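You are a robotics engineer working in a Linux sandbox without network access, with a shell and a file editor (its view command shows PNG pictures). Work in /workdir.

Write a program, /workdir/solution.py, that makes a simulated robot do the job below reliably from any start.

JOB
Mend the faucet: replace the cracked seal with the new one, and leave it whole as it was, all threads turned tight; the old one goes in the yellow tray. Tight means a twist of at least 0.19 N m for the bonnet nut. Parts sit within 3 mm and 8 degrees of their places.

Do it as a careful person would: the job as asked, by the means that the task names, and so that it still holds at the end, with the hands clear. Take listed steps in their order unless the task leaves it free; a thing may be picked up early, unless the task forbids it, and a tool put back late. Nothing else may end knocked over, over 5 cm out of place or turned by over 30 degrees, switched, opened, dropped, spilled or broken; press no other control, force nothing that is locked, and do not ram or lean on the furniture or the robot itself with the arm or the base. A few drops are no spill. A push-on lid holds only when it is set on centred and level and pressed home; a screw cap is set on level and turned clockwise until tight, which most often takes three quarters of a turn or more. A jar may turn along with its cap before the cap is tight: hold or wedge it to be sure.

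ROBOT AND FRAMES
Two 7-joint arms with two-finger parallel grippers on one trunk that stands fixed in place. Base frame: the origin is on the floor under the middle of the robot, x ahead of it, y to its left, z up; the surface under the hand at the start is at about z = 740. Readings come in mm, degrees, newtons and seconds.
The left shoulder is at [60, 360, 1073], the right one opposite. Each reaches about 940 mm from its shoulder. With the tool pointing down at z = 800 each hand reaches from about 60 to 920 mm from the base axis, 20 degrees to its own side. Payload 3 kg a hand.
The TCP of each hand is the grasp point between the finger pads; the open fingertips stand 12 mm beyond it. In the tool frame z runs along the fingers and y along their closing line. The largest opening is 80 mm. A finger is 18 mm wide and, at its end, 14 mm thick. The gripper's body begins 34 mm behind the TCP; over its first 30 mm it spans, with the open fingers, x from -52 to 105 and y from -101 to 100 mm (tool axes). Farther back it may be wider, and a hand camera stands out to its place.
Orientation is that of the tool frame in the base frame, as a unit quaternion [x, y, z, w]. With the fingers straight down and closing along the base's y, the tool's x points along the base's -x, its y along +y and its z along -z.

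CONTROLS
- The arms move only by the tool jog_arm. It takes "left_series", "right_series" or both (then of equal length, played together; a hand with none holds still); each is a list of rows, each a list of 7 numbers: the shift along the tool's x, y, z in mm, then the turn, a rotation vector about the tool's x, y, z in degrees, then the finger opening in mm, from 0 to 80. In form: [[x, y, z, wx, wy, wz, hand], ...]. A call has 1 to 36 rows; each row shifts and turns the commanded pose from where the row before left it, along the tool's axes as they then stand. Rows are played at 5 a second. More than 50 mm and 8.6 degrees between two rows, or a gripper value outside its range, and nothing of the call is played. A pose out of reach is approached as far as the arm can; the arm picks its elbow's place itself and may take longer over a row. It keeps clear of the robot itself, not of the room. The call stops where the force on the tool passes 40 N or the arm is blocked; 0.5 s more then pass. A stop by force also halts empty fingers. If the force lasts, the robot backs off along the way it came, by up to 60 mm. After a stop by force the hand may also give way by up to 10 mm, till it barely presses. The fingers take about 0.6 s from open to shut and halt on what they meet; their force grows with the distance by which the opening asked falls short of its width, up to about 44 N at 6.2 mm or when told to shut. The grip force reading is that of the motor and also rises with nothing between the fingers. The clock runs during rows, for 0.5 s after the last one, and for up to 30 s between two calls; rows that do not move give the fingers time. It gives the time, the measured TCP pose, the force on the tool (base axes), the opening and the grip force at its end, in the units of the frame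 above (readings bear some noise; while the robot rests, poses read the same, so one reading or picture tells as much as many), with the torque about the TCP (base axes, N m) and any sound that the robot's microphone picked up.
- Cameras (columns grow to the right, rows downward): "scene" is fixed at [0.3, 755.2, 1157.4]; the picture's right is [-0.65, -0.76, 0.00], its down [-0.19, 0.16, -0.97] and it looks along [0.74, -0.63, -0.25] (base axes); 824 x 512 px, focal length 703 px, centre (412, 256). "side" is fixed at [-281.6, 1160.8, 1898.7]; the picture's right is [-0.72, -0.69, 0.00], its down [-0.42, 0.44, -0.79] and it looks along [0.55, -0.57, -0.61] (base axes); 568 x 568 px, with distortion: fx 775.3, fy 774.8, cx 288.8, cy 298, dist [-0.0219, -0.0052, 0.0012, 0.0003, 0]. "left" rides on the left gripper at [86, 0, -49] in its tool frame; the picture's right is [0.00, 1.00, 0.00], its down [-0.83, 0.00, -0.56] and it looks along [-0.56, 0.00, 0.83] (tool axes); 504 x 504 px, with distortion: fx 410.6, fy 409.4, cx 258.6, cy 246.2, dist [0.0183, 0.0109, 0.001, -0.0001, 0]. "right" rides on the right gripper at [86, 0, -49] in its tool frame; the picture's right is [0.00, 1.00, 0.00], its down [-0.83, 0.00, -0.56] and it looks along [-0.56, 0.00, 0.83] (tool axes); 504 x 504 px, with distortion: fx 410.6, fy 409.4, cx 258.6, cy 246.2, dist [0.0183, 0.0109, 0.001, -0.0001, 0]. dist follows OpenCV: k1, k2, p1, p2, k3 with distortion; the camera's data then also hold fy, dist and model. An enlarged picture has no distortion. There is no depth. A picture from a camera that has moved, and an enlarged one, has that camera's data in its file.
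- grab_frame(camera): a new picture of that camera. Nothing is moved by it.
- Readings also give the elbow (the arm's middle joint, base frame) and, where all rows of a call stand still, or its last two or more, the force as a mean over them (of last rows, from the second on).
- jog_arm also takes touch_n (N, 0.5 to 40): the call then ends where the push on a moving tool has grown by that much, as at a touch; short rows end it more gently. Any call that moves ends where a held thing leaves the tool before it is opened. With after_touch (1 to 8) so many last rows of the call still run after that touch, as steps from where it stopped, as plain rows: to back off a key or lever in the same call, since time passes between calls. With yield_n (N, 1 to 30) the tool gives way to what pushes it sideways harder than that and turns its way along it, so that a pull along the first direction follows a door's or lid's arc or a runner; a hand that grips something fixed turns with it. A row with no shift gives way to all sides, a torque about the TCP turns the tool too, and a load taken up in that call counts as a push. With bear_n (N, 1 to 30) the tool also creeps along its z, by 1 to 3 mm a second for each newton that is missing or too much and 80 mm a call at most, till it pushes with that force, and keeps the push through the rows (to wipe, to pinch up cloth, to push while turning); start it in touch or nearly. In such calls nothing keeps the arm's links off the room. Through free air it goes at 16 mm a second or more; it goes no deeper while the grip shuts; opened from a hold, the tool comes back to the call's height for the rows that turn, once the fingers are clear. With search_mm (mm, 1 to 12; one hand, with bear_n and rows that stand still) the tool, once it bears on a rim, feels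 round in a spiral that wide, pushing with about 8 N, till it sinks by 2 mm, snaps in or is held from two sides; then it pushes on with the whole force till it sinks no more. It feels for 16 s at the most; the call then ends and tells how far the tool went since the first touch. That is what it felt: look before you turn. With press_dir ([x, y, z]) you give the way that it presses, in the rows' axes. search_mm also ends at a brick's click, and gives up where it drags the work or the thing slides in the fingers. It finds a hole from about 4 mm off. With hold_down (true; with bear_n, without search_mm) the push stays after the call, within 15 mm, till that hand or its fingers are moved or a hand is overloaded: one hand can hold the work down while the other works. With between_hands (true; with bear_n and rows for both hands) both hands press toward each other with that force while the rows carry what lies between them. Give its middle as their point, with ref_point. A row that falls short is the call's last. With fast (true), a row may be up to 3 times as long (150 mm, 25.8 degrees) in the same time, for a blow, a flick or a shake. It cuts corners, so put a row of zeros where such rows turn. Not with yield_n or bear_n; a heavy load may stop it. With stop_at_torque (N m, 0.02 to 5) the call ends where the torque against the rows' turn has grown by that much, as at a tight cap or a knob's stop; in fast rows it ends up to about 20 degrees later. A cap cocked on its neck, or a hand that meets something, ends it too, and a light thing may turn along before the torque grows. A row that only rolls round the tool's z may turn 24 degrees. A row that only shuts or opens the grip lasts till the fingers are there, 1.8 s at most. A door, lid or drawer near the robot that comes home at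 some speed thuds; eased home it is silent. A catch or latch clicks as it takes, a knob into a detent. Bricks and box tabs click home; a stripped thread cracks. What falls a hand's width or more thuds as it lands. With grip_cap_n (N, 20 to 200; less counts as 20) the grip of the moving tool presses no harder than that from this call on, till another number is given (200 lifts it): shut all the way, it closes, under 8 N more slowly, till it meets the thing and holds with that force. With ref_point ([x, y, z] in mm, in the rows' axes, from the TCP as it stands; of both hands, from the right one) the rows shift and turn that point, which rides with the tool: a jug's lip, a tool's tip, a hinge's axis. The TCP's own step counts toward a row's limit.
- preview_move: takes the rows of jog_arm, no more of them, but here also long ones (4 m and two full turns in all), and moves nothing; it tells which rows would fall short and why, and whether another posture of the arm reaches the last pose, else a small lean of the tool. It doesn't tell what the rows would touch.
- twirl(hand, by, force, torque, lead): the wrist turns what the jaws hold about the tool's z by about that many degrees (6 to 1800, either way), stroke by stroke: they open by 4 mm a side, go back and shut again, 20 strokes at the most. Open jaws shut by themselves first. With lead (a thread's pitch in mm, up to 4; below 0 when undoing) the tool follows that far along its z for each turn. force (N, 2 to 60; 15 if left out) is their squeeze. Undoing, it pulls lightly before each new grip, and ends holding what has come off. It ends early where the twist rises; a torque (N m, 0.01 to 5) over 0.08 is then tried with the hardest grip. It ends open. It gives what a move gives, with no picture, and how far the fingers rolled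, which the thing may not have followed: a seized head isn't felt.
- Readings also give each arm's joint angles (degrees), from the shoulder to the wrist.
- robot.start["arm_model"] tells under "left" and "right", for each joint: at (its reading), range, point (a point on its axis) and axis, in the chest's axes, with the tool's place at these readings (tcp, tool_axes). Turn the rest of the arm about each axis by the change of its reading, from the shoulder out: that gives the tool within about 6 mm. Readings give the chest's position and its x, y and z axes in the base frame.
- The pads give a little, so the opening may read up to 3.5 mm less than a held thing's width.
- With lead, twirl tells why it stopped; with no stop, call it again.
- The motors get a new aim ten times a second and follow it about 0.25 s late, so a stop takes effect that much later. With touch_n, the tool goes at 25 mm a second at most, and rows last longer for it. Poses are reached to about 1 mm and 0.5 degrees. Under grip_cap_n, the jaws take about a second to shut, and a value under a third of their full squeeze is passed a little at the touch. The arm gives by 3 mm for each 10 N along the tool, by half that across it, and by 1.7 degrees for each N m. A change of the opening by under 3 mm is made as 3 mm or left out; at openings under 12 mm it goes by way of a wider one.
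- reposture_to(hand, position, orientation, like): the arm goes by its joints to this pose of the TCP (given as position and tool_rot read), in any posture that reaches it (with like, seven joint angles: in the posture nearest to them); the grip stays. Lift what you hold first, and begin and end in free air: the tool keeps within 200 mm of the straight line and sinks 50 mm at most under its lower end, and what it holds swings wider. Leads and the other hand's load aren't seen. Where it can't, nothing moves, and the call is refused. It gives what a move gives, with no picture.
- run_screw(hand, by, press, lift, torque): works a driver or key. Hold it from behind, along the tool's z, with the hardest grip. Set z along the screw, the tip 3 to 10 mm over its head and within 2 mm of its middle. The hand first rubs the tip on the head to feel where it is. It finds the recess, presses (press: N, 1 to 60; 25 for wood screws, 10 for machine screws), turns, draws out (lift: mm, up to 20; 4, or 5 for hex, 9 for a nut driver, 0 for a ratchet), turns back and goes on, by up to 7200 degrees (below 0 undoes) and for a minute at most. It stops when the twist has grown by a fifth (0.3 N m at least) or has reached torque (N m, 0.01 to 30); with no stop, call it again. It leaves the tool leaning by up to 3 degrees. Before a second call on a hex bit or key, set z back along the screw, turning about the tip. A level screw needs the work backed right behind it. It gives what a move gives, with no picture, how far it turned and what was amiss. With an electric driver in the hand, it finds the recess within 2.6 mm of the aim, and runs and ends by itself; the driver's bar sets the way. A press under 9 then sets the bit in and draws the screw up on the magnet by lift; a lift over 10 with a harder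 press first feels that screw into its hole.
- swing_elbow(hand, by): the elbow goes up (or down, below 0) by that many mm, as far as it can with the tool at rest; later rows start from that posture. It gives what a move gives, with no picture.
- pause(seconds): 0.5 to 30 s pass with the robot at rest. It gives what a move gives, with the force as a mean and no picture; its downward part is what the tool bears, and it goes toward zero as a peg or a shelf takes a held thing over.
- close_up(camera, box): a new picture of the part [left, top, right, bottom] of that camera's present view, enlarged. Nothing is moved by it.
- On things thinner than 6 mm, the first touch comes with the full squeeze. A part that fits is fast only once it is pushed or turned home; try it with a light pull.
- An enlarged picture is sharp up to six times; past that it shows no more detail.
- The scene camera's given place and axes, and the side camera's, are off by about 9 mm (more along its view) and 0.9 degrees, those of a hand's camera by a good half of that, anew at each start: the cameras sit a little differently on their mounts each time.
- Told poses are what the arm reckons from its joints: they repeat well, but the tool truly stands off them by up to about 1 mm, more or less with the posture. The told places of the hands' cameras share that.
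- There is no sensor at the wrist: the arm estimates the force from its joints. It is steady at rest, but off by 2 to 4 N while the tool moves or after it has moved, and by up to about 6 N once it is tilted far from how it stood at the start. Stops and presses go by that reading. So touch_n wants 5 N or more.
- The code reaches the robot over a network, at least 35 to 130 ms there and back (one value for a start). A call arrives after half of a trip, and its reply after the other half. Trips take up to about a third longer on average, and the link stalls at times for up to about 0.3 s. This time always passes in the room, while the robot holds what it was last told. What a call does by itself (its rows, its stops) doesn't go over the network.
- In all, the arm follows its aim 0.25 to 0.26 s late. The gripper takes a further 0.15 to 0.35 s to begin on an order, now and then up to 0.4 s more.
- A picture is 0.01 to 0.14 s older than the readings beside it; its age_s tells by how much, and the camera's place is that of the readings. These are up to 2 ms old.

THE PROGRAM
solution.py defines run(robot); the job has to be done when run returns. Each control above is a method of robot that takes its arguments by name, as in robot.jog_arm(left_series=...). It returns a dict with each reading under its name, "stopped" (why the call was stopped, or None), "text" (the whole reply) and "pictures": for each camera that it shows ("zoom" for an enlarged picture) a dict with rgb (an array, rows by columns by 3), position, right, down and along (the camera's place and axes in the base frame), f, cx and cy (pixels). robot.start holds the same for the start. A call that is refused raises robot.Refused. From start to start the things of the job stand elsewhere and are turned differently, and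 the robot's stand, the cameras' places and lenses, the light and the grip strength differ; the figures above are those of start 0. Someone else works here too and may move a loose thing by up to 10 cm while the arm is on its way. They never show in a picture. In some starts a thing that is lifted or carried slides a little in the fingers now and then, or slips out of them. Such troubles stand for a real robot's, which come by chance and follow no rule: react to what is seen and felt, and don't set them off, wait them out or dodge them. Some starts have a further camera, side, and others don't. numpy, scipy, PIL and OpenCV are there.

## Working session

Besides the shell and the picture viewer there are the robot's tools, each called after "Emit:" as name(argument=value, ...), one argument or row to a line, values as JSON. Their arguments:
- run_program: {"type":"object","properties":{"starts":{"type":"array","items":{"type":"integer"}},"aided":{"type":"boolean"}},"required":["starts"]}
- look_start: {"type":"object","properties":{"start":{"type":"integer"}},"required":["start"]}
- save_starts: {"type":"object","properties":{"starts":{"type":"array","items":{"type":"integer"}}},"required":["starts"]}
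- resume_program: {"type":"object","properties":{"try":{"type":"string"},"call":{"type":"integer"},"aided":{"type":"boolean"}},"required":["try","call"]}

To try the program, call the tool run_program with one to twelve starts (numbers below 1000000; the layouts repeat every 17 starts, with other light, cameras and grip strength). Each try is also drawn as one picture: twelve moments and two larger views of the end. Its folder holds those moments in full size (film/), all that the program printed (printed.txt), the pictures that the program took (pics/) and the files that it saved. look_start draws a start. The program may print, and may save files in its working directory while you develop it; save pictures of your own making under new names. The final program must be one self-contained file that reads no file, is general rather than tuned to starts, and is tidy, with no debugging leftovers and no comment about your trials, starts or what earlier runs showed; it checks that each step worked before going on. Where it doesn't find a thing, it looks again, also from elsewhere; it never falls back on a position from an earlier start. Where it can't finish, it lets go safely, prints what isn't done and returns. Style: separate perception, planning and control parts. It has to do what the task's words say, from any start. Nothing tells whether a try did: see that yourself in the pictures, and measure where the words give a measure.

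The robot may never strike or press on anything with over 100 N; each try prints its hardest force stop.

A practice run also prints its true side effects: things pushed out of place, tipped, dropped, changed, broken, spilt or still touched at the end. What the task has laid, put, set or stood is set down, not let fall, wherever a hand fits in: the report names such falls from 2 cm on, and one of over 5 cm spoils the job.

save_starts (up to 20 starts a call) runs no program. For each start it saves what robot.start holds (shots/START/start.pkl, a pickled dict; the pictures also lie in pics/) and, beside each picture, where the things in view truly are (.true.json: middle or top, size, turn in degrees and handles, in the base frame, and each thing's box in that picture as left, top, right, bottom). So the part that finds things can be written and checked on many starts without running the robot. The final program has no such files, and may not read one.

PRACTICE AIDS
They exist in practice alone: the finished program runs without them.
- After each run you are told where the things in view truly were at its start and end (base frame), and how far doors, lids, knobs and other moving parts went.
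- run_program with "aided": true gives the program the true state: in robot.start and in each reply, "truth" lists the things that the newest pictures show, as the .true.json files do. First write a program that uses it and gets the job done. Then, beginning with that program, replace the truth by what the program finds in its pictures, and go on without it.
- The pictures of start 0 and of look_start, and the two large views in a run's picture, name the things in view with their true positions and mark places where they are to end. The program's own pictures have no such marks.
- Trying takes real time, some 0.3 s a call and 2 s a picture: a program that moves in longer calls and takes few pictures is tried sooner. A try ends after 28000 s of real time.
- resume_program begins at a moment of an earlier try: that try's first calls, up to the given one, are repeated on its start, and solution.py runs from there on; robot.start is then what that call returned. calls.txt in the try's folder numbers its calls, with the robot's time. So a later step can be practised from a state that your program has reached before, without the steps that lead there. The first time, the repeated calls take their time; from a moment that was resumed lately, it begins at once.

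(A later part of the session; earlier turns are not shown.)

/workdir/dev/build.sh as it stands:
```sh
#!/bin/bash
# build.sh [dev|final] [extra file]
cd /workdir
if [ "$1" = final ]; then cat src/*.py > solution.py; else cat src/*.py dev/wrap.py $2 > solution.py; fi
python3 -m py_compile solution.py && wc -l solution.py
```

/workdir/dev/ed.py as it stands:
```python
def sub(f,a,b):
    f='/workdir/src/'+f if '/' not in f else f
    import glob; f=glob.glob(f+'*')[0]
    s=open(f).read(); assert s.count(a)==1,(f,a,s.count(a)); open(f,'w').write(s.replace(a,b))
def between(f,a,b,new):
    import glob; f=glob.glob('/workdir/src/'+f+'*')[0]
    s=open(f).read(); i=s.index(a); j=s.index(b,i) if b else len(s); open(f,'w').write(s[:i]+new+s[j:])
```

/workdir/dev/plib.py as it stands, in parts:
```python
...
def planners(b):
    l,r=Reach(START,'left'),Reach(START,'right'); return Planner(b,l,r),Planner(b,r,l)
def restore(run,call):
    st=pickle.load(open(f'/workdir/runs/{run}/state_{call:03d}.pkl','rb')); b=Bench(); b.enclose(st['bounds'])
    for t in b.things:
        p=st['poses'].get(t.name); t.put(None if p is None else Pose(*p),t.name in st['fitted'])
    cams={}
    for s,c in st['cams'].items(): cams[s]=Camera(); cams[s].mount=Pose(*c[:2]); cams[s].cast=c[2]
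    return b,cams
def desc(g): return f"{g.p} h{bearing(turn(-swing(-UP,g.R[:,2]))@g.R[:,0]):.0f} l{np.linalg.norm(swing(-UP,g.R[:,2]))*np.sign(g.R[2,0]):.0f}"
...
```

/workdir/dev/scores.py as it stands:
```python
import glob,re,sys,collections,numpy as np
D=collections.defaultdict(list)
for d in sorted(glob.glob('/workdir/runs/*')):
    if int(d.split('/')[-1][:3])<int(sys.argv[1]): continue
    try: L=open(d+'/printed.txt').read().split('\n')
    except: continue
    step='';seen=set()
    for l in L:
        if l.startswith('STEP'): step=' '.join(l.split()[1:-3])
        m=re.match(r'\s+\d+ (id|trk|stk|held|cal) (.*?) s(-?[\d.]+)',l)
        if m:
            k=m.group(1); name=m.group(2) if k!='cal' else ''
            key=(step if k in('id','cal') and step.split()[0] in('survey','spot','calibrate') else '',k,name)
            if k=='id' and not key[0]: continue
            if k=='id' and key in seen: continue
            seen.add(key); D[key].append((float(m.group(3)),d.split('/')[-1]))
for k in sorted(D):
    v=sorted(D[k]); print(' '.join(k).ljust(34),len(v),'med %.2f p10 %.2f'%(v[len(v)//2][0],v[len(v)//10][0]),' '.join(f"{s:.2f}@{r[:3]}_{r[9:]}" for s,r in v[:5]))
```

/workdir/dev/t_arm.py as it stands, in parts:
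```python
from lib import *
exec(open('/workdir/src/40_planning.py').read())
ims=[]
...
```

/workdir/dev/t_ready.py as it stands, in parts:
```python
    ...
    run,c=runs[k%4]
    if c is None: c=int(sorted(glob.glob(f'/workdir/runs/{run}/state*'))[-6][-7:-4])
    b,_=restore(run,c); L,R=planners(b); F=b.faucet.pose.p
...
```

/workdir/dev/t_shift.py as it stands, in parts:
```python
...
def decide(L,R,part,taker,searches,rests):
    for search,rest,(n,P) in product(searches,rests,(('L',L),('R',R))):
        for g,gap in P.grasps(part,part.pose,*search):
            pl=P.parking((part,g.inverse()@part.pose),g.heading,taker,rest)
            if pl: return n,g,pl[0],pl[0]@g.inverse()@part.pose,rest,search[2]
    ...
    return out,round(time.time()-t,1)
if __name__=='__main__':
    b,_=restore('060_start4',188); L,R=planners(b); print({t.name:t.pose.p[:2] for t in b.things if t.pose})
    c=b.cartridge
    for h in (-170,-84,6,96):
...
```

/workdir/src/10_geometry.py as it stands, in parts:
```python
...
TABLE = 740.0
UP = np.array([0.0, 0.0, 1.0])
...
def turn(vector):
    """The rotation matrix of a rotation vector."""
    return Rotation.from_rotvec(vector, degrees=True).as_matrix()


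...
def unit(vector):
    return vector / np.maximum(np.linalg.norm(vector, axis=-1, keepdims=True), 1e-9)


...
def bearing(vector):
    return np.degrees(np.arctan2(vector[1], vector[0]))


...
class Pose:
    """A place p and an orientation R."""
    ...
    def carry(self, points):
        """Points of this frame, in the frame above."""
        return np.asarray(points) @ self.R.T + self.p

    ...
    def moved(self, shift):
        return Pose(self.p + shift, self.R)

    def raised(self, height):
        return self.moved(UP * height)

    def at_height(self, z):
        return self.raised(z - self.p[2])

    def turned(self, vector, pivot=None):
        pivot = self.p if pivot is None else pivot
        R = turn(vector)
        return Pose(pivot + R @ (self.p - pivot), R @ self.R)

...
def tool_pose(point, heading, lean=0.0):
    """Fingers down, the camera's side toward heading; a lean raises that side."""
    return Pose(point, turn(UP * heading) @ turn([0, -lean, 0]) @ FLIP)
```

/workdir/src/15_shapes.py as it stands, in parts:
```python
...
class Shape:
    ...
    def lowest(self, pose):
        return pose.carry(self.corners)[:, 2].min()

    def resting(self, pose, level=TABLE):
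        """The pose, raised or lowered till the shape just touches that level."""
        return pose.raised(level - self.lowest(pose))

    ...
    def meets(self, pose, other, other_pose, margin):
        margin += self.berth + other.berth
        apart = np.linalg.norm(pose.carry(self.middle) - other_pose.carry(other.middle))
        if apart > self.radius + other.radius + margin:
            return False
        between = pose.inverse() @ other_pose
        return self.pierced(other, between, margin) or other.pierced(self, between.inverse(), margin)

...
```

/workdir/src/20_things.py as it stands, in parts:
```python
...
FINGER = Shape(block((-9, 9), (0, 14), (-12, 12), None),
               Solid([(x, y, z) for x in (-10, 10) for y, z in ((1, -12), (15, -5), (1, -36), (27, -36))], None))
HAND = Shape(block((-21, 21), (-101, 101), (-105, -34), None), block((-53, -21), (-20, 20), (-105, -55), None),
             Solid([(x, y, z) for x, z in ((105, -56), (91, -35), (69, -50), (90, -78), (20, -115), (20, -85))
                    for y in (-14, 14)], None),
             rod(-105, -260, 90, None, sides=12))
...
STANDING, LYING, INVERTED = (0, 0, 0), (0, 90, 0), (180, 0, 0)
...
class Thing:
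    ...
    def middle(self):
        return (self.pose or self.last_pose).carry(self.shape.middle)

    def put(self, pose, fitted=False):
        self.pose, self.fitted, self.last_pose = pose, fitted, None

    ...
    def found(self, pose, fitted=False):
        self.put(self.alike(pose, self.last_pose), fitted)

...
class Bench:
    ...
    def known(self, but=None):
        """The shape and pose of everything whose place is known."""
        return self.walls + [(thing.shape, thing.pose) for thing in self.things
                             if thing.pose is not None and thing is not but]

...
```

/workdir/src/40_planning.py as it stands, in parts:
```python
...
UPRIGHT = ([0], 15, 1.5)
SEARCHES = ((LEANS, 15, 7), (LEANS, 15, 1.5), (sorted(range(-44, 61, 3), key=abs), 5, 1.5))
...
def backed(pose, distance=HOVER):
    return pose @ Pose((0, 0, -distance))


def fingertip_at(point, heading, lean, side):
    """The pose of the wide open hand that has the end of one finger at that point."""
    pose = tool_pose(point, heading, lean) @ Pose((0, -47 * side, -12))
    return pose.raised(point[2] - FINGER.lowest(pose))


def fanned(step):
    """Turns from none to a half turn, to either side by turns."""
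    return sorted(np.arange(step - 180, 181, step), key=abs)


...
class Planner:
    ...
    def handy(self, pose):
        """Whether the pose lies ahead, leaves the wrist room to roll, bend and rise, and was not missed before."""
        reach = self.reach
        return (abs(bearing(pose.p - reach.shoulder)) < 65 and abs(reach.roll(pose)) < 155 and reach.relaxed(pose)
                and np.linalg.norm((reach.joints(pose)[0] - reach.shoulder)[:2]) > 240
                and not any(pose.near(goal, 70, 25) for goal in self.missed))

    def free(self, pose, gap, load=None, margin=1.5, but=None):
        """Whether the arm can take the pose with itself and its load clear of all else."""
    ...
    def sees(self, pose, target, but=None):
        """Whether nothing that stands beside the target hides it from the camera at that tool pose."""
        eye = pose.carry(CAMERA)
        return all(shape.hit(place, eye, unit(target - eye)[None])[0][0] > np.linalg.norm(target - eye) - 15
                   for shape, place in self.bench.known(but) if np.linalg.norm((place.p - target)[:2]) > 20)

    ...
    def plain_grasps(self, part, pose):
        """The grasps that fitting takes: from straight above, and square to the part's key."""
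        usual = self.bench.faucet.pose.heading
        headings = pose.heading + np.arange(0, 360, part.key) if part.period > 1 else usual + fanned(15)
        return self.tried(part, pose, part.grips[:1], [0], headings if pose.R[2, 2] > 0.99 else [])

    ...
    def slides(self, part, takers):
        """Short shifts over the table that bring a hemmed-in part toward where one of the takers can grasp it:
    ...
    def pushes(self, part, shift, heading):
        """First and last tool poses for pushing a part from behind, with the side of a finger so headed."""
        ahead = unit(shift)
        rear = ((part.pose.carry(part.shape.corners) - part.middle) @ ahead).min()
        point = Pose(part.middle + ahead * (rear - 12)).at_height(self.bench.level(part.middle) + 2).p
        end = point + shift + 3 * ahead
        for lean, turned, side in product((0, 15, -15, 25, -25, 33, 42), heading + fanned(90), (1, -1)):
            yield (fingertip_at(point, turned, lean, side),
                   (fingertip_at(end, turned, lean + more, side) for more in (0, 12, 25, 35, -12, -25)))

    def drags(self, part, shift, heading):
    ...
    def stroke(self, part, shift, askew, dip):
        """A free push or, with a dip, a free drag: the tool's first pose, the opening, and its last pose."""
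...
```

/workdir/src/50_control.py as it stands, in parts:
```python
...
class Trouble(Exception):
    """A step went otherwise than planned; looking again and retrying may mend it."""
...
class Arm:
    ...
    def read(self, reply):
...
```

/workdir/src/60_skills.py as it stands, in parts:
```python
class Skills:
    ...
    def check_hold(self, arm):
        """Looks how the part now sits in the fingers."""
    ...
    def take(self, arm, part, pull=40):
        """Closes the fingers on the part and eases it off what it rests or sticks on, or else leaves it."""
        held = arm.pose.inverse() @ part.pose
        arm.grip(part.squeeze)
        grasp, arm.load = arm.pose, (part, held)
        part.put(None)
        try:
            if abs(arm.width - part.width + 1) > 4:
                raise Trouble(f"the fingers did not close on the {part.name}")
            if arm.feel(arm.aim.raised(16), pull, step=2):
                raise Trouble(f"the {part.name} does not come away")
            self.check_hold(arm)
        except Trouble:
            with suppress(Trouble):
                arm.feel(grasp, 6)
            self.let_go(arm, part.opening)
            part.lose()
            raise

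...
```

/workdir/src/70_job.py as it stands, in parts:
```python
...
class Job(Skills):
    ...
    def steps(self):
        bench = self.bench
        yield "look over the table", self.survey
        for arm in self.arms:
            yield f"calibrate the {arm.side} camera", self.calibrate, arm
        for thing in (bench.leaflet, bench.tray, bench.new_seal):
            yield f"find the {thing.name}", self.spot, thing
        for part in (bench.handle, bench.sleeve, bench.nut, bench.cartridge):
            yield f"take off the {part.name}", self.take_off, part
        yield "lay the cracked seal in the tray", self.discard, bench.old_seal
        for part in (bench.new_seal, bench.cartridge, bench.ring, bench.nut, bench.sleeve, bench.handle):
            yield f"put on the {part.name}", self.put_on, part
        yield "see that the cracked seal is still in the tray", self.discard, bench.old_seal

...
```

```bash
cd /workdir/dev; python3 - <<'EOF'
from ed import *
sub('60_skills','''                raise Trouble(f"the {part.name} does not come away")
            self.check_hold(arm)
''','''                raise Trouble(f"the {part.name} does not come away")
            if arm.plan.sees(arm.pose, arm.pose.carry(held.carry(part.shape.middle))):
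                self.check_hold(arm)
''')
EOF
cat t_why.py; cat > t_rescue.py <<'EOF'
"""offline: can a part that fell at a random place near the faucet be got ready?  t_rescue.py seed n [case...]"""
from t_shift import *
import sys
STATES=[('074_start121',161),('074_start119',None),('074_start127',None),('074_start128',None),('074_start129',None),('074_start130',None)]
def bench(i):
    run,c=STATES[i]
    c=c or int(sorted(glob.glob(f'/workdir/runs/{run}/state*'))[-4][-7:-4])
    b,_=restore(run,c); return b
def case(seed):
    r=np.random.default_rng(seed); b=bench(r.integers(len(STATES))); F=b.faucet.pose
    name=r.choice(['nut','nut','sleeve','sleeve','handle','cartridge','new_seal','new_seal']); part=getattr(b,name)
    if name in('cartridge','new_seal'):
        b.cartridge.put(None)
    if name=='new_seal': b.new_seal.put(None)
    if name=='nut' or name in('cartridge','new_seal'):
        if b.nut.fitted: b.nut.put(None)
    k={'nut':1,'sleeve':1,'cartridge':1,'new_seal':0,'handle':r.choice([0,0,1,2,3])}[name]
    part.put(None)
    while True:
        xy=r.uniform(-170,230,2)-(30,0)
        if np.hypot(xy[0],xy[1]-30)>185: continue
        p=Pose(R=turn(part.rests[k])).turned(UP*r.uniform(0,360))
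        p=part.shape.resting(p.moved(F.p+(*xy,0)-p.carry(part.shape.middle)))
        if not any(part.shape.meets(p,s,q,0.5-s.berth) for s,q in b.known()) and np.abs(xy).max()>50: break
    part.put(p); return b,part,k
def dislodge(L,R,part):
    shifts=L.slides(part,[L,R])
    for dip,shift,askew,(n,P) in product((0,3),shifts,(0,10,-10),(('L',L),('R',R))):
        s=P.stroke(part,shift,askew,dip)
        if s: return n,dip,shift,s
    return len(shifts)
def rescue(b,part):
    L,R=planners(b); out=[]
    for i in range(6):
        if any(L.plain_grasps(part,part.pose)): return True,out
        d=decide(L,R,part,L,(UPRIGHT,),(STANDING,)) or decide(L,R,part,L,SEARCHES,part.rests)
        if d: out.append(f"{d[0]}{desc(d[1]).split(' l')[1]}"); return True,out
        d=dislodge(L,R,part)
        if isinstance(d,int): out.append(f'STUCK({d} shifts)'); return False,out
        out.append(f"{'drag' if d[1] else 'push'}{d[0]}{d[2][:2].round()}l{desc(d[3][0]).split(' l')[1]}"); part.put(part.pose.moved(d[2]))
    return False,out
if __name__=='__main__':
    seeds=[int(a) for a in sys.argv[3:]] or range(int(sys.argv[1]),int(sys.argv[1])+int(sys.argv[2]))
    for seed in seeds:
        b,part,k=case(seed); t=time.time(); w=(part.middle-b.faucet.pose.p)[:2].round(); ax=bearing(part.pose.R[:,2] if k==1 and part is not b.handle else part.pose.R[:,0])
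        ok,out=rescue(b,part)
        print('ok  ' if ok else 'FAIL',seed,part.name,k,w,'ax%.0f'%ax,*out,'%.0fs'%(time.time()-t),flush=True)
EOF
(timeout 560 python3 t_rescue.py 0 100 > /tmp/r0.txt 2>&1 &); timeout 560 python3 t_rescue.py 100 100 > /tmp/r1.txt 2>&1; sleep 2; wc -l /tmp/r0.txt /tmp/r1.txt; grep -hE 'FAIL|push|drag|Error' /tmp/r0.txt /tmp/r1.txt
```

```text
from plib import *
def lying(part,mid,h):
    p=Pose(R=turn(LYING)).turned(UP*h); return part.shape.resting(p.moved(np.array([*mid,0])-p.carry(part.shape.middle)))
def table(P,part,leans,heads,height=None):
    for l in leans:
        o=[]
        for h in heads:
            g=tool_pose(part.pose.carry(UP*(height or part.grips[0])),h,l); g=g.raised(max(TABLE+1.4-FINGER.lowest(g),0))
            w=next((w for w in (why(P,backed(g,k),part.width+11,but=part) for k in (0,20,45)) if w!='ok'),'ok'); o.append(w)
        print('%4d'%l,' '.join(o))
if __name__=='__main__':
    b,_=restore('060_start7',96); L,R=planners(b); s=b.old_seal; s.put(upright((882,-54,740),72))
    print({t.name:t.pose.p for t in b.things if t.pose})
    H=range(-180,180,15); print('    ',' '.join('%2d'%((h//10)%36) for h in H))
    table(R,s,(20,26,32,38,45,52,-20,-26,-32),H)
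    print(sorted(glob.glob('/workdir/runs/060_start4/state*')))
  19 /tmp/r0.txt
  34 /tmp/r1.txt
  53 total
ok   2 sleeve 1 [ 40. 121.] ax68 pushL[-13.   8.]l0 L49 22s
ok   3 nut 1 [-86.  89.] ax-109 dragL[-20.  35.]l0 L0 49s
ok   4 new seal 0 [-28. 146.] ax-6 dragR[-15.   0.]l28 L-20 120s
ok   6 handle 1 [-52. -20.] ax-5 dragL[-30.  30.]l0 pushL[-4. 14.]l0 L20 30s
ok   7 cartridge 1 [110. -80.] ax108 pushL[ 7. -5.]l0 dragL[-42.   0.]l15 pushR[-40.   0.]l25 R35 42s
FAIL 9 new seal 0 [ 41. 141.] ax-102 STUCK(12 shifts) 194s
ok   13 new seal 0 [124. -65.] ax28 dragL[-28. -28.]l0 R22 81s
ok   103 sleeve 1 [-84.  95.] ax-108 pushL[  0. -42.]l15 pushL[-11. -41.]l15 pushL[ -7. -26.]l15 R0 91s
FAIL 105 cartridge 1 [ 22. 123.] ax72 STUCK(1 shifts) 22s
FAIL 115 cartridge 1 [ 18. 158.] ax0 STUCK(12 shifts) 53s
FAIL 121 cartridge 1 [130.  62.] ax-146 STUCK(0 shifts) 18s
FAIL 122 new seal 0 [  2. 139.] ax27 STUCK(12 shifts) 192s
ok   128 cartridge 1 [-61. 158.] ax-109 pushL[-40.   0.]l15 L35 32s
ok   130 sleeve 1 [-78.  -7.] ax-89 dragL[-26.  -7.]l0 L45 19s
ok   132 nut 1 [ 98. 183.] ax-59 pushL[-30.  30.]l15 pushL[-13.   8.]l0 L20 61s
```

```bash
cd /workdir/dev; cp ../src/40_planning.py /tmp/40_before.py; python3 - <<'EOF'
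from ed import *
sub('40_planning','''    """The pose of the wide open hand that has the end of one finger at that point."""
    pose = tool_pose(point, heading, lean) @ Pose((0, -47 * side, -12))
    return pose.raised(point[2] - FINGER.lowest(pose))
''','''    """The pose of the wide open hand that has the end of one finger at that point, or as low over it as it gets."""
    pose = tool_pose(point, heading, lean) @ Pose((0, -47 * side, -12))
    return pose.raised(max(point[2] - FINGER.lowest(pose), TABLE + 5 - HAND.lowest(pose)))
''')
sub('40_planning','''        for lean, turned, side in product((0, 15, -15, 25, -25, 33, 42), heading + fanned(90), (1, -1)):
            yield (fingertip_at(point, turned, lean, side),
                   (fingertip_at(end, turned, lean + more, side) for more in (0, 12, 25, 35, -12, -25)))
''','''        leans = (0, 15, -15, 25, -25, 33, -35, 42, -44, 53, 62, 70)
        for lean, turned, side in product(leans, heading + fanned(90), (1, -1)):
            lasts = (fingertip_at(end, turned, lean + more, side) for more in (0, 12, 25, 35, -12, -25))
            first = fingertip_at(point, turned, lean, side)
            if FINGER.lowest(first) < part.middle[2] - 2:
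                yield first, (last for last in lasts if FINGER.lowest(last) < part.middle[2] - 2)
''')
EOF
cat >> t_rescue.py <<'EOF'
EOF
python3 - <<'EOF'
s=open('/workdir/dev/t_rescue.py').read()
s=s.replace("def case(seed):\n","def case(seed):\n    if seed==-1:\n        b,_=restore('074_start121',161); return b,b.nut,1\n")
open('/workdir/dev/t_rescue.py','w').write(s)
EOF
(timeout 570 python3 t_rescue.py 0 0 9 105 121 > /tmp/r0.txt 2>&1 &); timeout 570 python3 t_rescue.py 0 0 -1 115 122 > /tmp/r1.txt 2>&1; sleep 2; cat /tmp/r0.txt /tmp/r1.txt
```

```text
FAIL 9 new seal 0 [ 41. 141.] ax-102 STUCK(12 shifts) 199s
FAIL 105 cartridge 1 [ 22. 123.] ax72 STUCK(1 shifts) 20s
FAIL 121 cartridge 1 [130.  62.] ax-146 STUCK(0 shifts) 16s
FAIL -1 nut 1 [ 12. 101.] ax-2 STUCK(13 shifts) 58s
FAIL 115 cartridge 1 [ 18. 158.] ax0 STUCK(12 shifts) 50s
FAIL 122 new seal 0 [  2. 139.] ax27 STUCK(12 shifts) 185s
```

```bash
cd /workdir/dev; cat > t_resc2.py <<'EOF'
from t_rescue import *
b,part,k=case(int(sys.argv[1])); L,R=planners(b); F=b.faucet.pose.p
print({t.name:(t.pose.p-F)[:2].round() for t in b.things if t.pose}, F)
for sh in eval(sys.argv[2]):
  shift=np.array([*sh,0.]); ahead=unit(shift)
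  rear=((part.pose.carry(part.shape.corners)-part.middle)@ahead).min()
  point=Pose(part.middle+ahead*(rear-12)).at_height(742).p; end=point+shift+3*ahead
  print('shift',sh,'point',(point-F).round())
  for lean in (0,25,42,53,62,70,-25,-35,-44):
    o=[]
    for n,P in (('L',L),('R',R)):
      for turned in bearing(shift)+np.array([0,180]):
        for side in (1,-1):
          a,z=fingertip_at(point,turned,lean,side),fingertip_at(end,turned,lean,side)
          o.append(why(P,a,80,margin=.5)+'/'+why(P,z,80,but=part,margin=.5))
      o.append('|')
    print('%4d'%lean,'tip%3.0f'%(FINGER.lowest(a)-740),*o)
if len(sys.argv)>3: print(np.array(L.slides(part,[L,R]))[:,:2].round().tolist())
EOF
python3 t_resc2.py -1 "[(27,0),(42,0),(-42,0)]" 1; python3 t_resc2.py 122 "[(27,0),(-27,0)]"
```

```text
{'faucet': array([0., 0.]), 'tray': array([  39., -221.]), 'leaflet': array([193., 302.]), 'cracked seal': array([  12., -226.]), 'new seal': array([1., 1.]), 'cartridge': array([-0., -0.]), 'ring': array([-0.,  0.]), 'nut': array([-20., 103.]), 'sleeve': array([-299.,  125.]), 'handle': array([-180.,    0.])} [719.5 119.8 740. ]
shift (27, 0) point [-33. 101.   2.]
   0 tip  2 hF/hF fF/fF fF/fF hF/hF | . /.  . /.  . /.  . /.  |
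  25 tip  2 , /hF fF/fF fN/fF fN/hF | . /.  fF/fF . /.  . /.  |
  42 tip  2 , /,  , /,  . /.  . /.  | . /.  ok/fF . /.  . /.  |
  53 tip  2 , /,  , /,  . /.  . /.  | . /.  , /,  . /.  . /.  |
  62 tip 12 , /,  , /,  . /.  . /.  | . /.  , /,  . /.  . /.  |
  70 tip 23 , /,  , /,  . /.  . /.  | . /.  , /,  . /.  . /.  |
 -25 tip  2 fN/hF fF/fF fF/fF , /hF | . /.  . /.  fF/fF . /.  |
 -35 tip 14 fN/.  fF/.  , /,  , /,  | . /.  . /.  fF/fF . /.  |
 -44 tip 28 . /.  . /.  , /,  , /,  | . /.  . /.  fF/fF . /.  |
shift (42, 0) point [-33. 101.   2.]
   0 tip  2 hF/hF fF/fF fF/fF hF/hF | . /.  . /.  . /.  . /.  |
  25 tip  2 , /hF fF/fF fN/fF fN/hF | . /.  fF/.  . /.  . /.  |
  42 tip  2 , /,  , /,  . /.  . /.  | . /.  ok/fF . /.  . /.  |
  53 tip  2 , /,  , /,  . /.  . /.  | . /.  , /,  . /.  . /.  |
  62 tip 12 , /,  , /,  . /.  . /.  | . /.  , /,  . /.  . /.  |
  70 tip 23 , /,  , /,  . /.  . /.  | . /.  , /,  . /.  . /.  |
 -25 tip  2 fN/hF fF/fF fF/fF , /hF | . /.  . /.  fF/.  . /.  |
 -35 tip 14 fN/.  fF/.  , /,  , /,  | . /.  . /.  fF/fF . /.  |
 -44 tip 28 . /.  . /.  , /,  , /,  | . /.  . /.  fF/fF . /.  |
shift (-42, 0) point [ 58. 101.   2.]
   0 tip  2 fL/fF fL/hF fL/hF fF/fF | . /.  . /.  . /.  . /.  |
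  25 tip  2 . /fF . /hF fN/hF fF/fF | . /.  . /.  . /.  . /.  |
  42 tip  2 . /.  . /.  , /,  , /,  | . /.  . /.  . /.  . /fF |
  53 tip  2 . /.  . /.  , /,  , /,  | . /.  . /.  . /.  . /,  |
  62 tip 12 . /.  . /.  , /,  , /,  | . /.  . /.  . /.  . /,  |
  70 tip 23 . /.  . /.  , /,  , /,  | . /.  . /.  . /.  . /,  |
 -25 tip  2 fN/fF fN/hF . /hF . /fF | . /.  . /.  . /.  . /.  |
 -35 tip 14 , /,  , /,  . /.  . /.  | . /fF . /.  . /.  . /.  |
 -44 tip 28 , /,  , /,  . /.  . /.  | . /fF . /.  . /.  . /.  |
[[-26.0, 7.0], [-35.0, 20.0], [-39.0, 10.0], [-40.0, 0.0], [-30.0, 30.0], [-36.0, 21.0], [-41.0, 11.0], [-42.0, 0.0], [-14.0, 4.0], [-27.0, 0.0], [5.0, 42.0], [-13.0, 8.0], [-15.0, 0.0]]
{'faucet': array([0., 0.]), 'tray': array([ 119., -211.]), 'leaflet': array([182., 371.]), 'cracked seal': array([  98., -204.]), 'new seal': array([  2., 139.]), 'ring': array([ 0., -0.]), 'nut': array([-121.,  224.]), 'sleeve': array([-301.,  133.]), 'handle': array([-181.,    9.])} [721.  121.4 740. ]
shift (27, 0) point [-27. 139.   2.]
   0 tip  2 hF/hF fF/fF fF/fF hF/hF | . /.  . /.  . /.  . /.  |
  25 tip  2 , /hF fF/fF fN/fF fN/hF | . /.  . /.  . /.  . /.  |
  42 tip  2 , /,  , /,  . /.  . /.  | . /.  fF/.  . /.  . /.  |
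  53 tip  2 , /,  , /,  . /.  . /.  | . /.  , /,  . /.  . /.  |
  62 tip 12 , /,  , /,  . /.  . /.  | . /.  , /.  . /.  . /.  |
  70 tip 23 , /,  , /,  . /.  . /.  | . /.  , /.  . /.  . /.  |
 -25 tip  2 fN/hF fF/fF fF/fF , /hF | . /.  . /.  . /.  . /.  |
 -35 tip 14 hF/.  fF/.  , /,  , /,  | . /.  . /.  fF/.  . /.  |
 -44 tip 28 . /.  . /.  , /,  , /,  | . /.  . /.  fF/fF . /.  |
shift (-27, 0) point [ 31. 139.   2.]
   0 tip  2 fF/fF hF/hF hF/hF fF/fF | . /.  . /.  . /.  . /.  |
  25 tip  2 . /fF hF/hF fN/hF fF/fF | . /.  . /.  . /.  . /.  |
  42 tip  2 . /.  . /.  , /,  , /,  | . /.  . /.  . /.  . /.  |
  53 tip  2 . /.  . /.  , /,  , /,  | . /.  . /.  . /.  . /,  |
  62 tip 12 . /.  . /.  , /,  , /,  | . /.  . /.  . /.  . /,  |
  70 tip 23 . /.  . /.  , /,  , /,  | . /.  . /.  . /.  . /.  |
 -25 tip  2 fN/fF fN/hF hF/hF . /fF | . /.  . /.  . /.  . /.  |
 -35 tip 14 , /,  , /,  . /.  . /.  | . /.  . /.  . /.  . /.  |
 -44 tip 28 , /,  , /,  . /.  . /.  | . /fF . /.  . /.  . /.  |
```

```bash
cd /workdir/dev; cat > t_resc3.py <<'EOF'
from t_rescue import *
for seed in map(int,sys.argv[1:]):
  b,part,k=case(seed); L,R=planners(b); F=b.faucet.pose.p; t=time.time()
  print('==',seed,part.name,(part.middle-F)[:2].round(),{t.name:(t.pose.p-F)[:2].round() for t in (b.leaflet,b.tray)})
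  for way in range(0,360,15):
    ahead=turn(UP*way)[:,0]
    if any(part.shape.meets(part.pose.moved(ahead*r),*o,-1) for r in (8,14,20) for o in b.known(but=part)): continue
    rear=((part.pose.carry(part.shape.corners)-part.middle)@ahead).min()
    point=Pose(part.middle+ahead*(rear-12)).at_height(742).p; found=[]
    for lean,turned,side in product((0,15,-15,25,-25,33,-35,42,53,62),range(0,360,15),(1,-1)):
      a=fingertip_at(point,turned,lean,side)
      if FINGER.lowest(a)>part.middle[2]-2: continue
      for n,P in (('L',L),('R',R)):
        if P.handy(a) and P.free(a,80,margin=.5) and P.free(backed(a),80,margin=.5,but=part):
          run=next((r for r in range(6,66,6) if not (P.handy(a.moved(ahead*r)) and P.free(a.moved(ahead*r),80,margin=.5,but=part))),66)-6
          found.append((run-3,n,lean,turned,side))
    if found and max(found)[0]>8: print(' way',way,len(found),sorted(found)[::-1][:3],flush=True)
  print('%.0fs'%(time.time()-t))
EOF
(timeout 570 python3 t_resc3.py 9 105 121 > /tmp/r0.txt 2>&1 &); timeout 570 python3 t_resc3.py -1 115 122 > /tmp/r1.txt 2>&1; sleep 20; cat /tmp/r0.txt /tmp/r1.txt
```

```text
== 9 new seal [ 41. 141.] {'leaflet': array([159., 395.]), 'tray': array([  90., -212.])}
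 way 150 6 [(9, 'L', 0, 30, -1), (9, 'L', 0, 15, -1), (-3, 'L', 0, 270, 1)]
 way 165 8 [(9, 'L', 0, 30, -1), (3, 'L', 0, 225, 1), (3, 'L', 0, 45, -1)]
 way 300 1 [(33, 'L', -15, 30, -1)]
13s
== 105 cartridge [ 22. 123.] {'leaflet': array([118., 344.]), 'tray': array([ 228., -148.])}
7s
== 121 cartridge [130.  62.] {'leaflet': array([118., 344.]), 'tray': array([ 228., -148.])}
 way 15 3 [(15, 'L', 0, 0, -1), (-3, 'L', 15, 240, 1), (-3, 'L', -15, 60, -1)]
 way 30 2 [(9, 'L', 0, 270, 1), (3, 'L', 0, 15, -1)]
 way 210 2 [(9, 'L', 0, 330, -1), (9, 'L', 0, 150, 1)]
 way 345 3 [(9, 'L', 0, 270, 1), (9, 'L', 0, 255, 1), (9, 'L', 0, 75, -1)]
10s
== -1 nut [ 12. 101.] {'leaflet': array([193., 302.]), 'tray': array([  39., -221.])}
 way 330 4 [(9, 'R', -35, 165, 1), (3, 'R', -25, 165, 1), (3, 'L', -25, 210, -1)]
6s
== 115 cartridge [ 18. 158.] {'leaflet': array([139., 378.]), 'tray': array([ 196., -106.])}
 way 0 16 [(15, 'R', 25, 0, 1), (15, 'R', -35, 165, 1), (9, 'R', -35, 150, 1)]
 way 15 6 [(15, 'R', 42, 330, -1), (3, 'R', -35, 150, 1), (-3, 'R', -25, 165, 1)]
 way 315 9 [(15, 'R', -35, 150, 1), (9, 'R', -35, 165, 1), (3, 'R', -25, 195, -1)]
 way 330 16 [(15, 'R', 25, 15, 1), (15, 'R', -25, 195, -1), (15, 'R', -35, 165, 1)]
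 way 345 17 [(21, 'R', -35, 165, 1), (15, 'R', 25, 15, 1), (15, 'R', -25, 195, -1)]
13s
== 122 new seal [  2. 139.] {'leaflet': array([182., 371.]), 'tray': array([ 119., -211.])}
 way 240 11 [(9, 'L', 53, 240, -1), (3, 'L', 42, 240, -1), (3, 'L', 25, 180, -1)]
 way 255 10 [(9, 'L', 53, 240, -1), (9, 'L', 42, 225, -1), (3, 'L', 42, 240, -1)]
 way 270 5 [(9, 'L', 53, 240, -1), (3, 'L', 42, 240, -1), (3, 'L', 42, 225, -1)]
 way 285 8 [(9, 'L', 53, 240, -1), (-3, 'L', 42, 285, 1), (-3, 'L', 42, 270, 1)]
 way 300 6 [(15, 'L', 53, 255, 1), (15, 'L', 53, 225, -1), (-3, 'L', 42, 285, 1)]
 way 315 4 [(15, 'L', 53, 225, -1), (9, 'L', 53, 255, 1), (-3, 'L', 15, 0, 1)]
14s
```

```bash
cd /workdir; cp /tmp/40_before.py src/40_planning.py; grep -B3 -A3 "STOPPED 204" runs/074_start122/printed.txt | cut -c1-130; echo; sed -n '/STEP put_on nut/,/STEP put_on sl/p' runs/074_start125/printed.txt | cut -c1-130 | tail -22; echo; grep -B6 -A4 "cracked seal is not" runs/074_start125/printed.txt runs/074_start124/printed.txt | cut -d- -f2- | cut -c1-130; grep -B8 -A8 "no steady" runs/074_start120/printed.txt | cut -c1-130
```

```text
  196 held sleeve s0.76 (668.6 69.1 946.8) h91 t0.2 E(-0.5 -0.0 -0.1) mv(-0.0 0.1 0.0)
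  199 feel l (-0.1 0.3 103.0)>(0.6 -0.5 5.2) h89 l0 w55.4 touch
   204 heard: snap
   STOPPED 204 stopped in row 12 (left hand): the force on the tool passed its limit at 40 N (the readings are from after the stop
  204 feel l (-0.8 0.0 27.5)>(-0.3 -0.5 18.7) h90 l0 w29.6 touch
  207 stk sleeve s0.81 (669.3 69.7 837.9) h91 t0.1 E(-0.6 -0.2 -0.9) off(-0.2 -0.3 -0.1)
STEP put_on handle c207 t623 cpu61

STEP put_on nut c193 t511 cpu71
  195 trk nut s0.73 (599.9 345.4 739.6) h-74 t0.0 E(-0.1 0.4 -0.9)
  197 trk nut s0.73 (600.2 345.4 739.5) h-74 t0.0 E(0.2 0.5 -1.0)
  199 feel l (0.3 0.0 35.7)>(0.1 0.3 0.3) h106 l0 w69.9
  201 feel l (-0.2 0.0 -15.8)>(-0.1 0.0 0.2) h106 l0 w46.4
  202 held nut s0.64 (599.9 344.9 755.5) h-74 t0.4 E(-0.0 -0.9 -1.0) mv(0.2 0.2 0.0)
  204 held nut s0.69 (721.2 120.7 948.8) h-90 t0.3 E(0.2 -0.5 -0.7) mv(0.3 0.4 -0.5)
  207 feel l (0.4 0.6 99.9)>(0.4 -0.6 9.3) h90 l1 w46.4 touch
   208 twirl 1800 dz -1.4 the force on the tool passed its limit at 40 N (the readings are from after the stop); the commanded pos
  213 stk nut s0.82 (720.1 120.5 848.6) h100 t0.1 E(0.1 0.5 0.1) off(0.1 -0.3 4.6)
Trying again: the nut does not sit right
  215 stk nut s0.81 (720.0 120.4 848.2) h100 t0.1 E(-0.0 0.4 -0.3) off(0.1 -0.1 4.2)
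  217 feel l (0.0 0.6 34.5)>(-0.1 0.6 0.1) h100 l0 w69.5
   218 twirl -840 dz 7.5 it has come off its thread and is still held gap 46.4 55s
  220 feel l (-0.1 -0.2 -16.8)>(0.1 0.1 -0.4) h280 l0 w46.4
  221 held nut s0.82 (720.1 120.2 871.7) h-79 t0.4 E(-0.0 0.0 0.2) mv(0.2 0.3 0.3)
  224 held nut s0.72 (720.0 119.9 946.2) h90 t0.3 E(-0.0 0.0 -0.3) mv(-0.1 0.1 -0.5)
  227 feel l (0.0 -0.1 100.2)>(0.2 -0.3 10.5) h90 l1 w46.4 touch
   228 twirl 1800 dz -3.9 None gap 70.3 69s
   230 twirl 1800 dz -0.9 the twist at the wrist rose to the torque asked for gap 71.8 41s
  235 stk nut s0.82 (720.2 120.1 843.8) h59 t0.0 E(0.2 0.1 0.3) off(-0.2 -0.3 -0.2)
STEP put_on sleeve c235 t772 cpu76

  105 held cracked seal s0.80 (720.2 120.2 871.6) h90 t0.1 E(0.2 0.2 0.2) mv(0.1 -0.0 -0.1)
  108 held cracked seal s0.80 (570.4 14.7 763.9) h90 t0.3 E(0.4 -0.2 -0.5) mv(0.2 -0.0 0.1)
  110 feel l (0.3 -0.0 15.5)>(0.4 -0.2 4.5) h90 l0 w33.8 touch
  114 trk cracked seal s0.84 (570.2 16.2 739.9) h90 t0.0 E(0.2 0.2 0.5)
  118 trk cracked seal s0.86 (570.1 21.1 739.7) h90 t0.1 E(-2.9 -1.9 -0.7)
  120 trk cracked seal s-0.11 (550.0 0.8 739.7) h70 t0.0 E(-43.0 -82.2 0.3)
runs/074_start125/printed.txt:Trying again: the cracked seal is not where it should be
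  124 id cracked seal s0.51 (593.6 83.4 740.0) h-95 t0.0 E(0.6 0.4 0.6) 5s
  128 id cracked seal s0.78 (593.6 83.3 739.4) h83 t0.0 E(0.6 0.3 0.0) 7s
  132 trk cracked seal s0.85 (591.9 84.2 739.4) h83 t0.1 E(-1.1 1.2 -0.0)
  134 trk cracked seal s0.83 (591.9 84.4 739.4) h83 t0.1 E(-1.1 1.4 0.0)
-
   134 heard: thud
   STOPPED 134 stopped in row 18 (right hand): the held thing left the tool; the comm
Trying again: the part slipped out of the fingers
  142 id cracked seal s0.80 (578.6 -25.4 740.0) h86 t0.0 5s
  146 id cracked seal s0.80 (578.4 -25.5 739.9) h-94 t0.0 7s
  148 trk cracked seal s-0.03 (557.6 -45.8 740.0) h82 t0.0
runs/074_start124/printed.txt:Trying again: the cracked seal is not where it should be
  150 id cracked seal s0.33 (570.3 -93.0 740.0) h-93 t0.0 4s
  154 id cracked seal s0.78 (569.8 -92.2 740.3) h-95 t0.0 6s
  156 trk cracked seal s0.83 (569.9 -92.1 740.1) h85 t0.0
  158 trk cracked seal s0.84 (570.1 -92.3 740.0) h85 t0.1
  118 trk tray s0.64 (598.4 -275.1 740.6) h-50 t0.3 E(-0.7 1.0 0.6)
  118 trk cracked seal s0.61 (583.6 -255.1 744.4) h-31 t0.1 E(0.6 -0.1 1.0)
STEP put_on new seal c118 t375 cpu50
  122 trk new seal s0.41 (756.6 20.1 740.8) h62 t0.0 E(-0.4 0.1 0.4)
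  124 trk new seal s0.39 (757.0 20.1 740.9) h62 t0.1 E(0.0 0.1 0.5)
  126 feel r (0.2 -0.0 35.3)>(0.2 0.4 -0.3) h180 l0 w80.1
  141 trk new seal s0.57 (799.0 21.1 740.9) h64 t0.1 E(0.0 0.1 1.5)
  143 trk new seal s0.72 (799.4 21.2 740.7) h64 t0.1 E(0.4 0.2 1.3)
Trying again: the new seal offers no steady grasp
  147 trk new seal s0.73 (799.0 20.7 740.2) h64 t0.2 E(-0.0 -0.3 0.8)
  149 trk new seal s0.72 (799.1 20.9 740.0) h64 t0.3 E(0.1 -0.1 0.6)
  151 feel r (0.4 -0.8 34.7)>(0.6 -0.7 1.1) h345 l0 w79.9
  162 trk new seal s0.59 (838.7 11.5 740.0) h66 t0.3 E(0.7 0.5 0.6)
  166 trk new seal s0.73 (837.6 11.2 740.1) h66 t0.2 E(-0.4 0.2 0.7)
  168 trk new seal s0.72 (837.8 11.5 740.4) h66 t0.2 E(-0.2 0.4 1.0)
  170 feel r (-8.6 -22.9 25.3)>(-0.5 -0.3 -0.9) h70 l43 w56.1
  172 feel r (-0.4 -0.4 -16.9)>(-0.4 -0.3 -1.1) h70 l43 w33.0
```

```bash
cd /workdir; dev/build.sh dev
```

```text
1874 solution.py
```

Emit:
run_program(
  starts=[126,131,132,133,134,135,136,137,138,139,140,141],
  aided=true,
)

```text
start 126: the program ran to its end; ended at 842 s after 303 calls; force stops 0; side effects: none; picture: runs/075_start126/film.png
truly, at the start (base frame, mm): new seal middle [711.0, -217.0, 744.0], turned 99.0 degrees; faucet handle middle [670.0, 7.0, 936.0], turned -90.0 degrees; trim sleeve middle [670.0, -30.0, 879.0], turned -90.0 degrees; scrap top [912.0, -172.0, 744.0], turned -102.0 degrees
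truly, at the end (base frame, mm): new seal middle [670.0, -30.0, 860.0], turned 90.0 degrees; faucet handle middle [670.0, 7.0, 936.0], turned -90.0 degrees; trim sleeve middle [670.0, -30.0, 879.0], turned -90.0 degrees; cracked seal middle [901.0, -168.0, 748.0], turned 12.0 degrees; scrap top [909.0, -172.0, 744.0], turned -103.0 degrees

start 131: the program ran to its end; ended at 678 s after 245 calls; force stops 0; side effects: none; picture: runs/075_start131/film.png
truly, at the start (base frame, mm): new seal middle [773.0, -176.0, 744.0], turned 89.0 degrees; faucet handle middle [720.0, 57.0, 936.0], turned -90.0 degrees; trim sleeve middle [720.0, 20.0, 879.0], turned -90.0 degrees; scrap top [642.0, -156.0, 744.0], turned 174.0 degrees
truly, at the end (base frame, mm): new seal middle [720.0, 20.0, 860.0], turned 91.0 degrees; faucet handle middle [720.0, 56.0, 936.0], turned -90.0 degrees; trim sleeve middle [720.0, 20.0, 879.0], turned -90.0 degrees; cracked seal middle [641.0, -155.0, 748.0], turned -47.0 degrees; scrap top [642.0, -156.0, 744.0], turned 174.0 degrees

start 132: the program ran to its end; ended at 789 s after 295 calls; force stops 0; side effects: none; picture: runs/075_start132/film.png
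truly, at the start (base frame, mm): new seal middle [725.0, -50.0, 744.0], turned -106.0 degrees; faucet handle middle [670.0, 107.0, 936.0], turned -90.0 degrees; trim sleeve middle [670.0, 70.0, 879.0], turned -90.0 degrees; scrap top [885.0, -57.0, 744.0], turned -74.0 degrees
truly, at the end (base frame, mm): new seal middle [670.0, 70.0, 860.0], turned -90.0 degrees; faucet handle middle [670.0, 106.0, 936.0], turned -89.0 degrees; trim sleeve middle [670.0, 70.0, 879.0], turned -92.0 degrees; cracked seal middle [889.0, -57.0, 748.0], turned 18.0 degrees; scrap top [881.0, -58.0, 744.0], turned -74.0 degrees

start 133: the program ran to its end; ended at 703 s after 239 calls; force stops 0; side effects: none; picture: runs/075_start133/film.png
truly, at the start (base frame, mm): new seal middle [570.0, -54.0, 744.0], turned 43.0 degrees; faucet handle middle [670.0, 157.0, 936.0], turned -90.0 degrees; trim sleeve middle [670.0, 120.0, 879.0], turned -90.0 degrees; scrap top [773.0, -78.0, 744.0], turned 49.0 degrees; faucet leaflet middle [810.0, 527.0, 873.0], turned -81.0 degrees
truly, at the end (base frame, mm): new seal middle [670.0, 120.0, 860.0], turned 90.0 degrees; faucet handle middle [671.0, 157.0, 936.0], turned -91.0 degrees; trim sleeve middle [670.0, 120.0, 879.0], turned -91.0 degrees; cracked seal middle [763.0, -69.0, 748.0], turned 169.0 degrees; scrap top [771.0, -78.0, 744.0], turned 49.0 degrees

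start 134: the program ran to its end; ended at 1145 s after 469 calls; force stops 0; side effects: none; picture: runs/075_start134/film.png
truly, at the start (base frame, mm): new seal middle [583.0, 227.0, 744.0], turned -148.0 degrees; faucet handle middle [670.0, 157.0, 936.0], turned -90.0 degrees; trim sleeve middle [670.0, 120.0, 879.0], turned -90.0 degrees; scrap top [849.0, -57.0, 744.0], turned -87.0 degrees
truly, at the end (base frame, mm): new seal middle [670.0, 120.0, 860.0], turned -90.0 degrees; faucet handle middle [671.0, 157.0, 936.0], turned -92.0 degrees; trim sleeve middle [670.0, 120.0, 879.0], turned -91.0 degrees; cracked seal middle [836.0, -58.0, 748.0], turned 21.0 degrees; scrap top [847.0, -58.0, 744.0], turned -87.0 degrees

start 135: the program ran to its end; ended at 723 s after 256 calls; force stops 0; side effects: none; picture: runs/075_start135/film.png
truly, at the start (base frame, mm): new seal middle [863.0, 54.0, 744.0], turned -126.0 degrees; faucet handle middle [670.0, 107.0, 936.0], turned -90.0 degrees; trim sleeve middle [670.0, 70.0, 879.0], turned -90.0 degrees; scrap top [714.0, -170.0, 744.0], turned -57.0 degrees; faucet leaflet middle [855.0, 381.0, 873.0], turned -102.0 degrees
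truly, at the end (base frame, mm): new seal middle [670.0, 70.0, 860.0], turned -91.0 degrees; faucet handle middle [670.0, 106.0, 936.0], turned -90.0 degrees; trim sleeve middle [670.0, 70.0, 879.0], turned -94.0 degrees; cracked seal middle [698.0, -149.0, 748.0], turned 142.0 degrees; scrap top [712.0, -169.0, 744.0], turned -57.0 degrees

start 136: the program ran to its end; ended at 875 s after 347 calls; force stops 0; side effects: none; picture: runs/075_start136/film.png
truly, at the start (base frame, mm): new seal middle [674.0, -53.0, 744.0], turned -175.0 degrees; faucet handle middle [670.0, 107.0, 936.0], turned -90.0 degrees; trim sleeve middle [670.0, 70.0, 879.0], turned -90.0 degrees; scrap top [900.0, -78.0, 744.0], turned -87.0 degrees
truly, at the end (base frame, mm): new seal middle [670.0, 70.0, 860.0], turned -90.0 degrees; faucet handle middle [670.0, 106.0, 936.0], turned -90.0 degrees; trim sleeve middle [670.0, 70.0, 879.0], turned -90.0 degrees; cracked seal middle [895.0, -80.0, 748.0], turned 179.0 degrees; scrap top [900.0, -78.0, 744.0], turned -87.0 degrees

start 137: the program ran to its end; ended at 920 s after 290 calls; force stops 0; side effects: none; picture: runs/075_start137/film.png
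truly, at the start (base frame, mm): new seal middle [757.0, 20.0, 745.0], turned 62.0 degrees; faucet handle middle [670.0, 57.0, 936.0], turned -90.0 degrees; trim sleeve middle [670.0, 20.0, 879.0], turned -90.0 degrees; scrap top [599.0, -276.0, 744.0], turned 130.0 degrees; yellow tray middle [599.0, -276.0, 752.0], turned 130.0 degrees
truly, at the end (base frame, mm): new seal middle [670.0, 20.0, 860.0], turned 90.0 degrees; faucet handle middle [671.0, 56.0, 936.0], turned -90.0 degrees; trim sleeve middle [670.0, 20.0, 879.0], turned -89.0 degrees; cracked seal middle [583.0, -256.0, 748.0], turned 150.0 degrees; scrap top [597.0, -276.0, 744.0], turned 130.0 degrees

start 138: the program ran to its end; ended at 741 s after 255 calls; force stops 0; side effects: none; picture: runs/075_start138/film.png
truly, at the start (base frame, mm): new seal middle [646.0, -20.0, 744.0], turned 36.0 degrees; faucet handle middle [720.0, 157.0, 936.0], turned -90.0 degrees; trim sleeve middle [720.0, 120.0, 879.0], turned -90.0 degrees; scrap top [757.0, -102.0, 744.0], turned -171.0 degrees
truly, at the end (base frame, mm): new seal middle [720.0, 120.0, 860.0], turned 89.0 degrees; faucet handle middle [720.0, 157.0, 936.0], turned -90.0 degrees; trim sleeve middle [720.0, 120.0, 879.0], turned -90.0 degrees; cracked seal middle [727.0, -105.0, 748.0], turned -176.0 degrees; scrap top [755.0, -102.0, 744.0], turned -171.0 degrees

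start 139: the program ran to its end; ended at 581 s after 241 calls; force stops 0; side effects: none; picture: runs/075_start139/film.png
truly, at the start (base frame, mm): new seal middle [623.0, -60.0, 744.0], turned -166.0 degrees; faucet handle middle [670.0, 107.0, 936.0], turned -90.0 degrees; trim sleeve middle [670.0, 70.0, 879.0], turned -90.0 degrees; scrap top [808.0, -88.0, 744.0], turned -152.0 degrees
truly, at the end (base frame, mm): new seal middle [670.0, 70.0, 860.0], turned -91.0 degrees; faucet cartridge middle [670.0, 70.0, 899.0], turned -93.0 degrees; pressure ring middle [670.0, 70.0, 900.0], turned -96.0 degrees; faucet handle middle [510.0, 115.0, 757.0], turned -90.0 degrees; bonnet nut middle [421.0, -35.0, 773.0], turned -21.0 degrees; trim sleeve middle [540.0, 295.0, 780.0], turned -95.0 degrees; cracked seal middle [788.0, -101.0, 748.0], turned -173.0 degrees; scrap top [807.0, -88.0, 744.0], turned -152.0 degrees; yellow tray middle [807.0, -88.0, 752.0], turned -152.0 degrees

start 140: the program ran to its end; ended at 654 s after 230 calls; force stops 0; side effects: none; picture: runs/075_start140/film.png
truly, at the start (base frame, mm): new seal middle [553.0, 72.0, 744.0], turned 117.0 degrees; faucet handle middle [670.0, 57.0, 936.0], turned -90.0 degrees; trim sleeve middle [670.0, 20.0, 879.0], turned -90.0 degrees; scrap top [704.0, -174.0, 744.0], turned -71.0 degrees; faucet leaflet middle [756.0, 363.0, 873.0], turned -92.0 degrees
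truly, at the end (base frame, mm): new seal middle [670.0, 20.0, 860.0], turned 88.0 degrees; faucet handle middle [669.0, 57.0, 936.0], turned -88.0 degrees; trim sleeve middle [670.0, 20.0, 879.0], turned -89.0 degrees; cracked seal middle [698.0, -142.0, 748.0], turned -41.0 degrees; scrap top [707.0, -169.0, 744.0], turned -71.0 degrees

start 141: the program ran to its end; ended at 699 s after 246 calls; force stops 0; side effects: none; picture: runs/075_start141/film.png
truly, at the start (base frame, mm): new seal middle [526.0, 83.0, 744.0], turned -178.0 degrees; faucet handle middle [670.0, 107.0, 936.0], turned -90.0 degrees; trim sleeve middle [670.0, 70.0, 879.0], turned -90.0 degrees; scrap top [811.0, -125.0, 744.0], turned 96.0 degrees
truly, at the end (base frame, mm): new seal middle [670.0, 70.0, 860.0], turned 90.0 degrees; faucet handle middle [670.0, 107.0, 936.0], turned -90.0 degrees; trim sleeve middle [670.0, 70.0, 879.0], turned -89.0 degrees; cracked seal middle [809.0, -127.0, 748.0], turned -163.0 degrees; scrap top [811.0, -125.0, 744.0], turned 96.0 degrees
```

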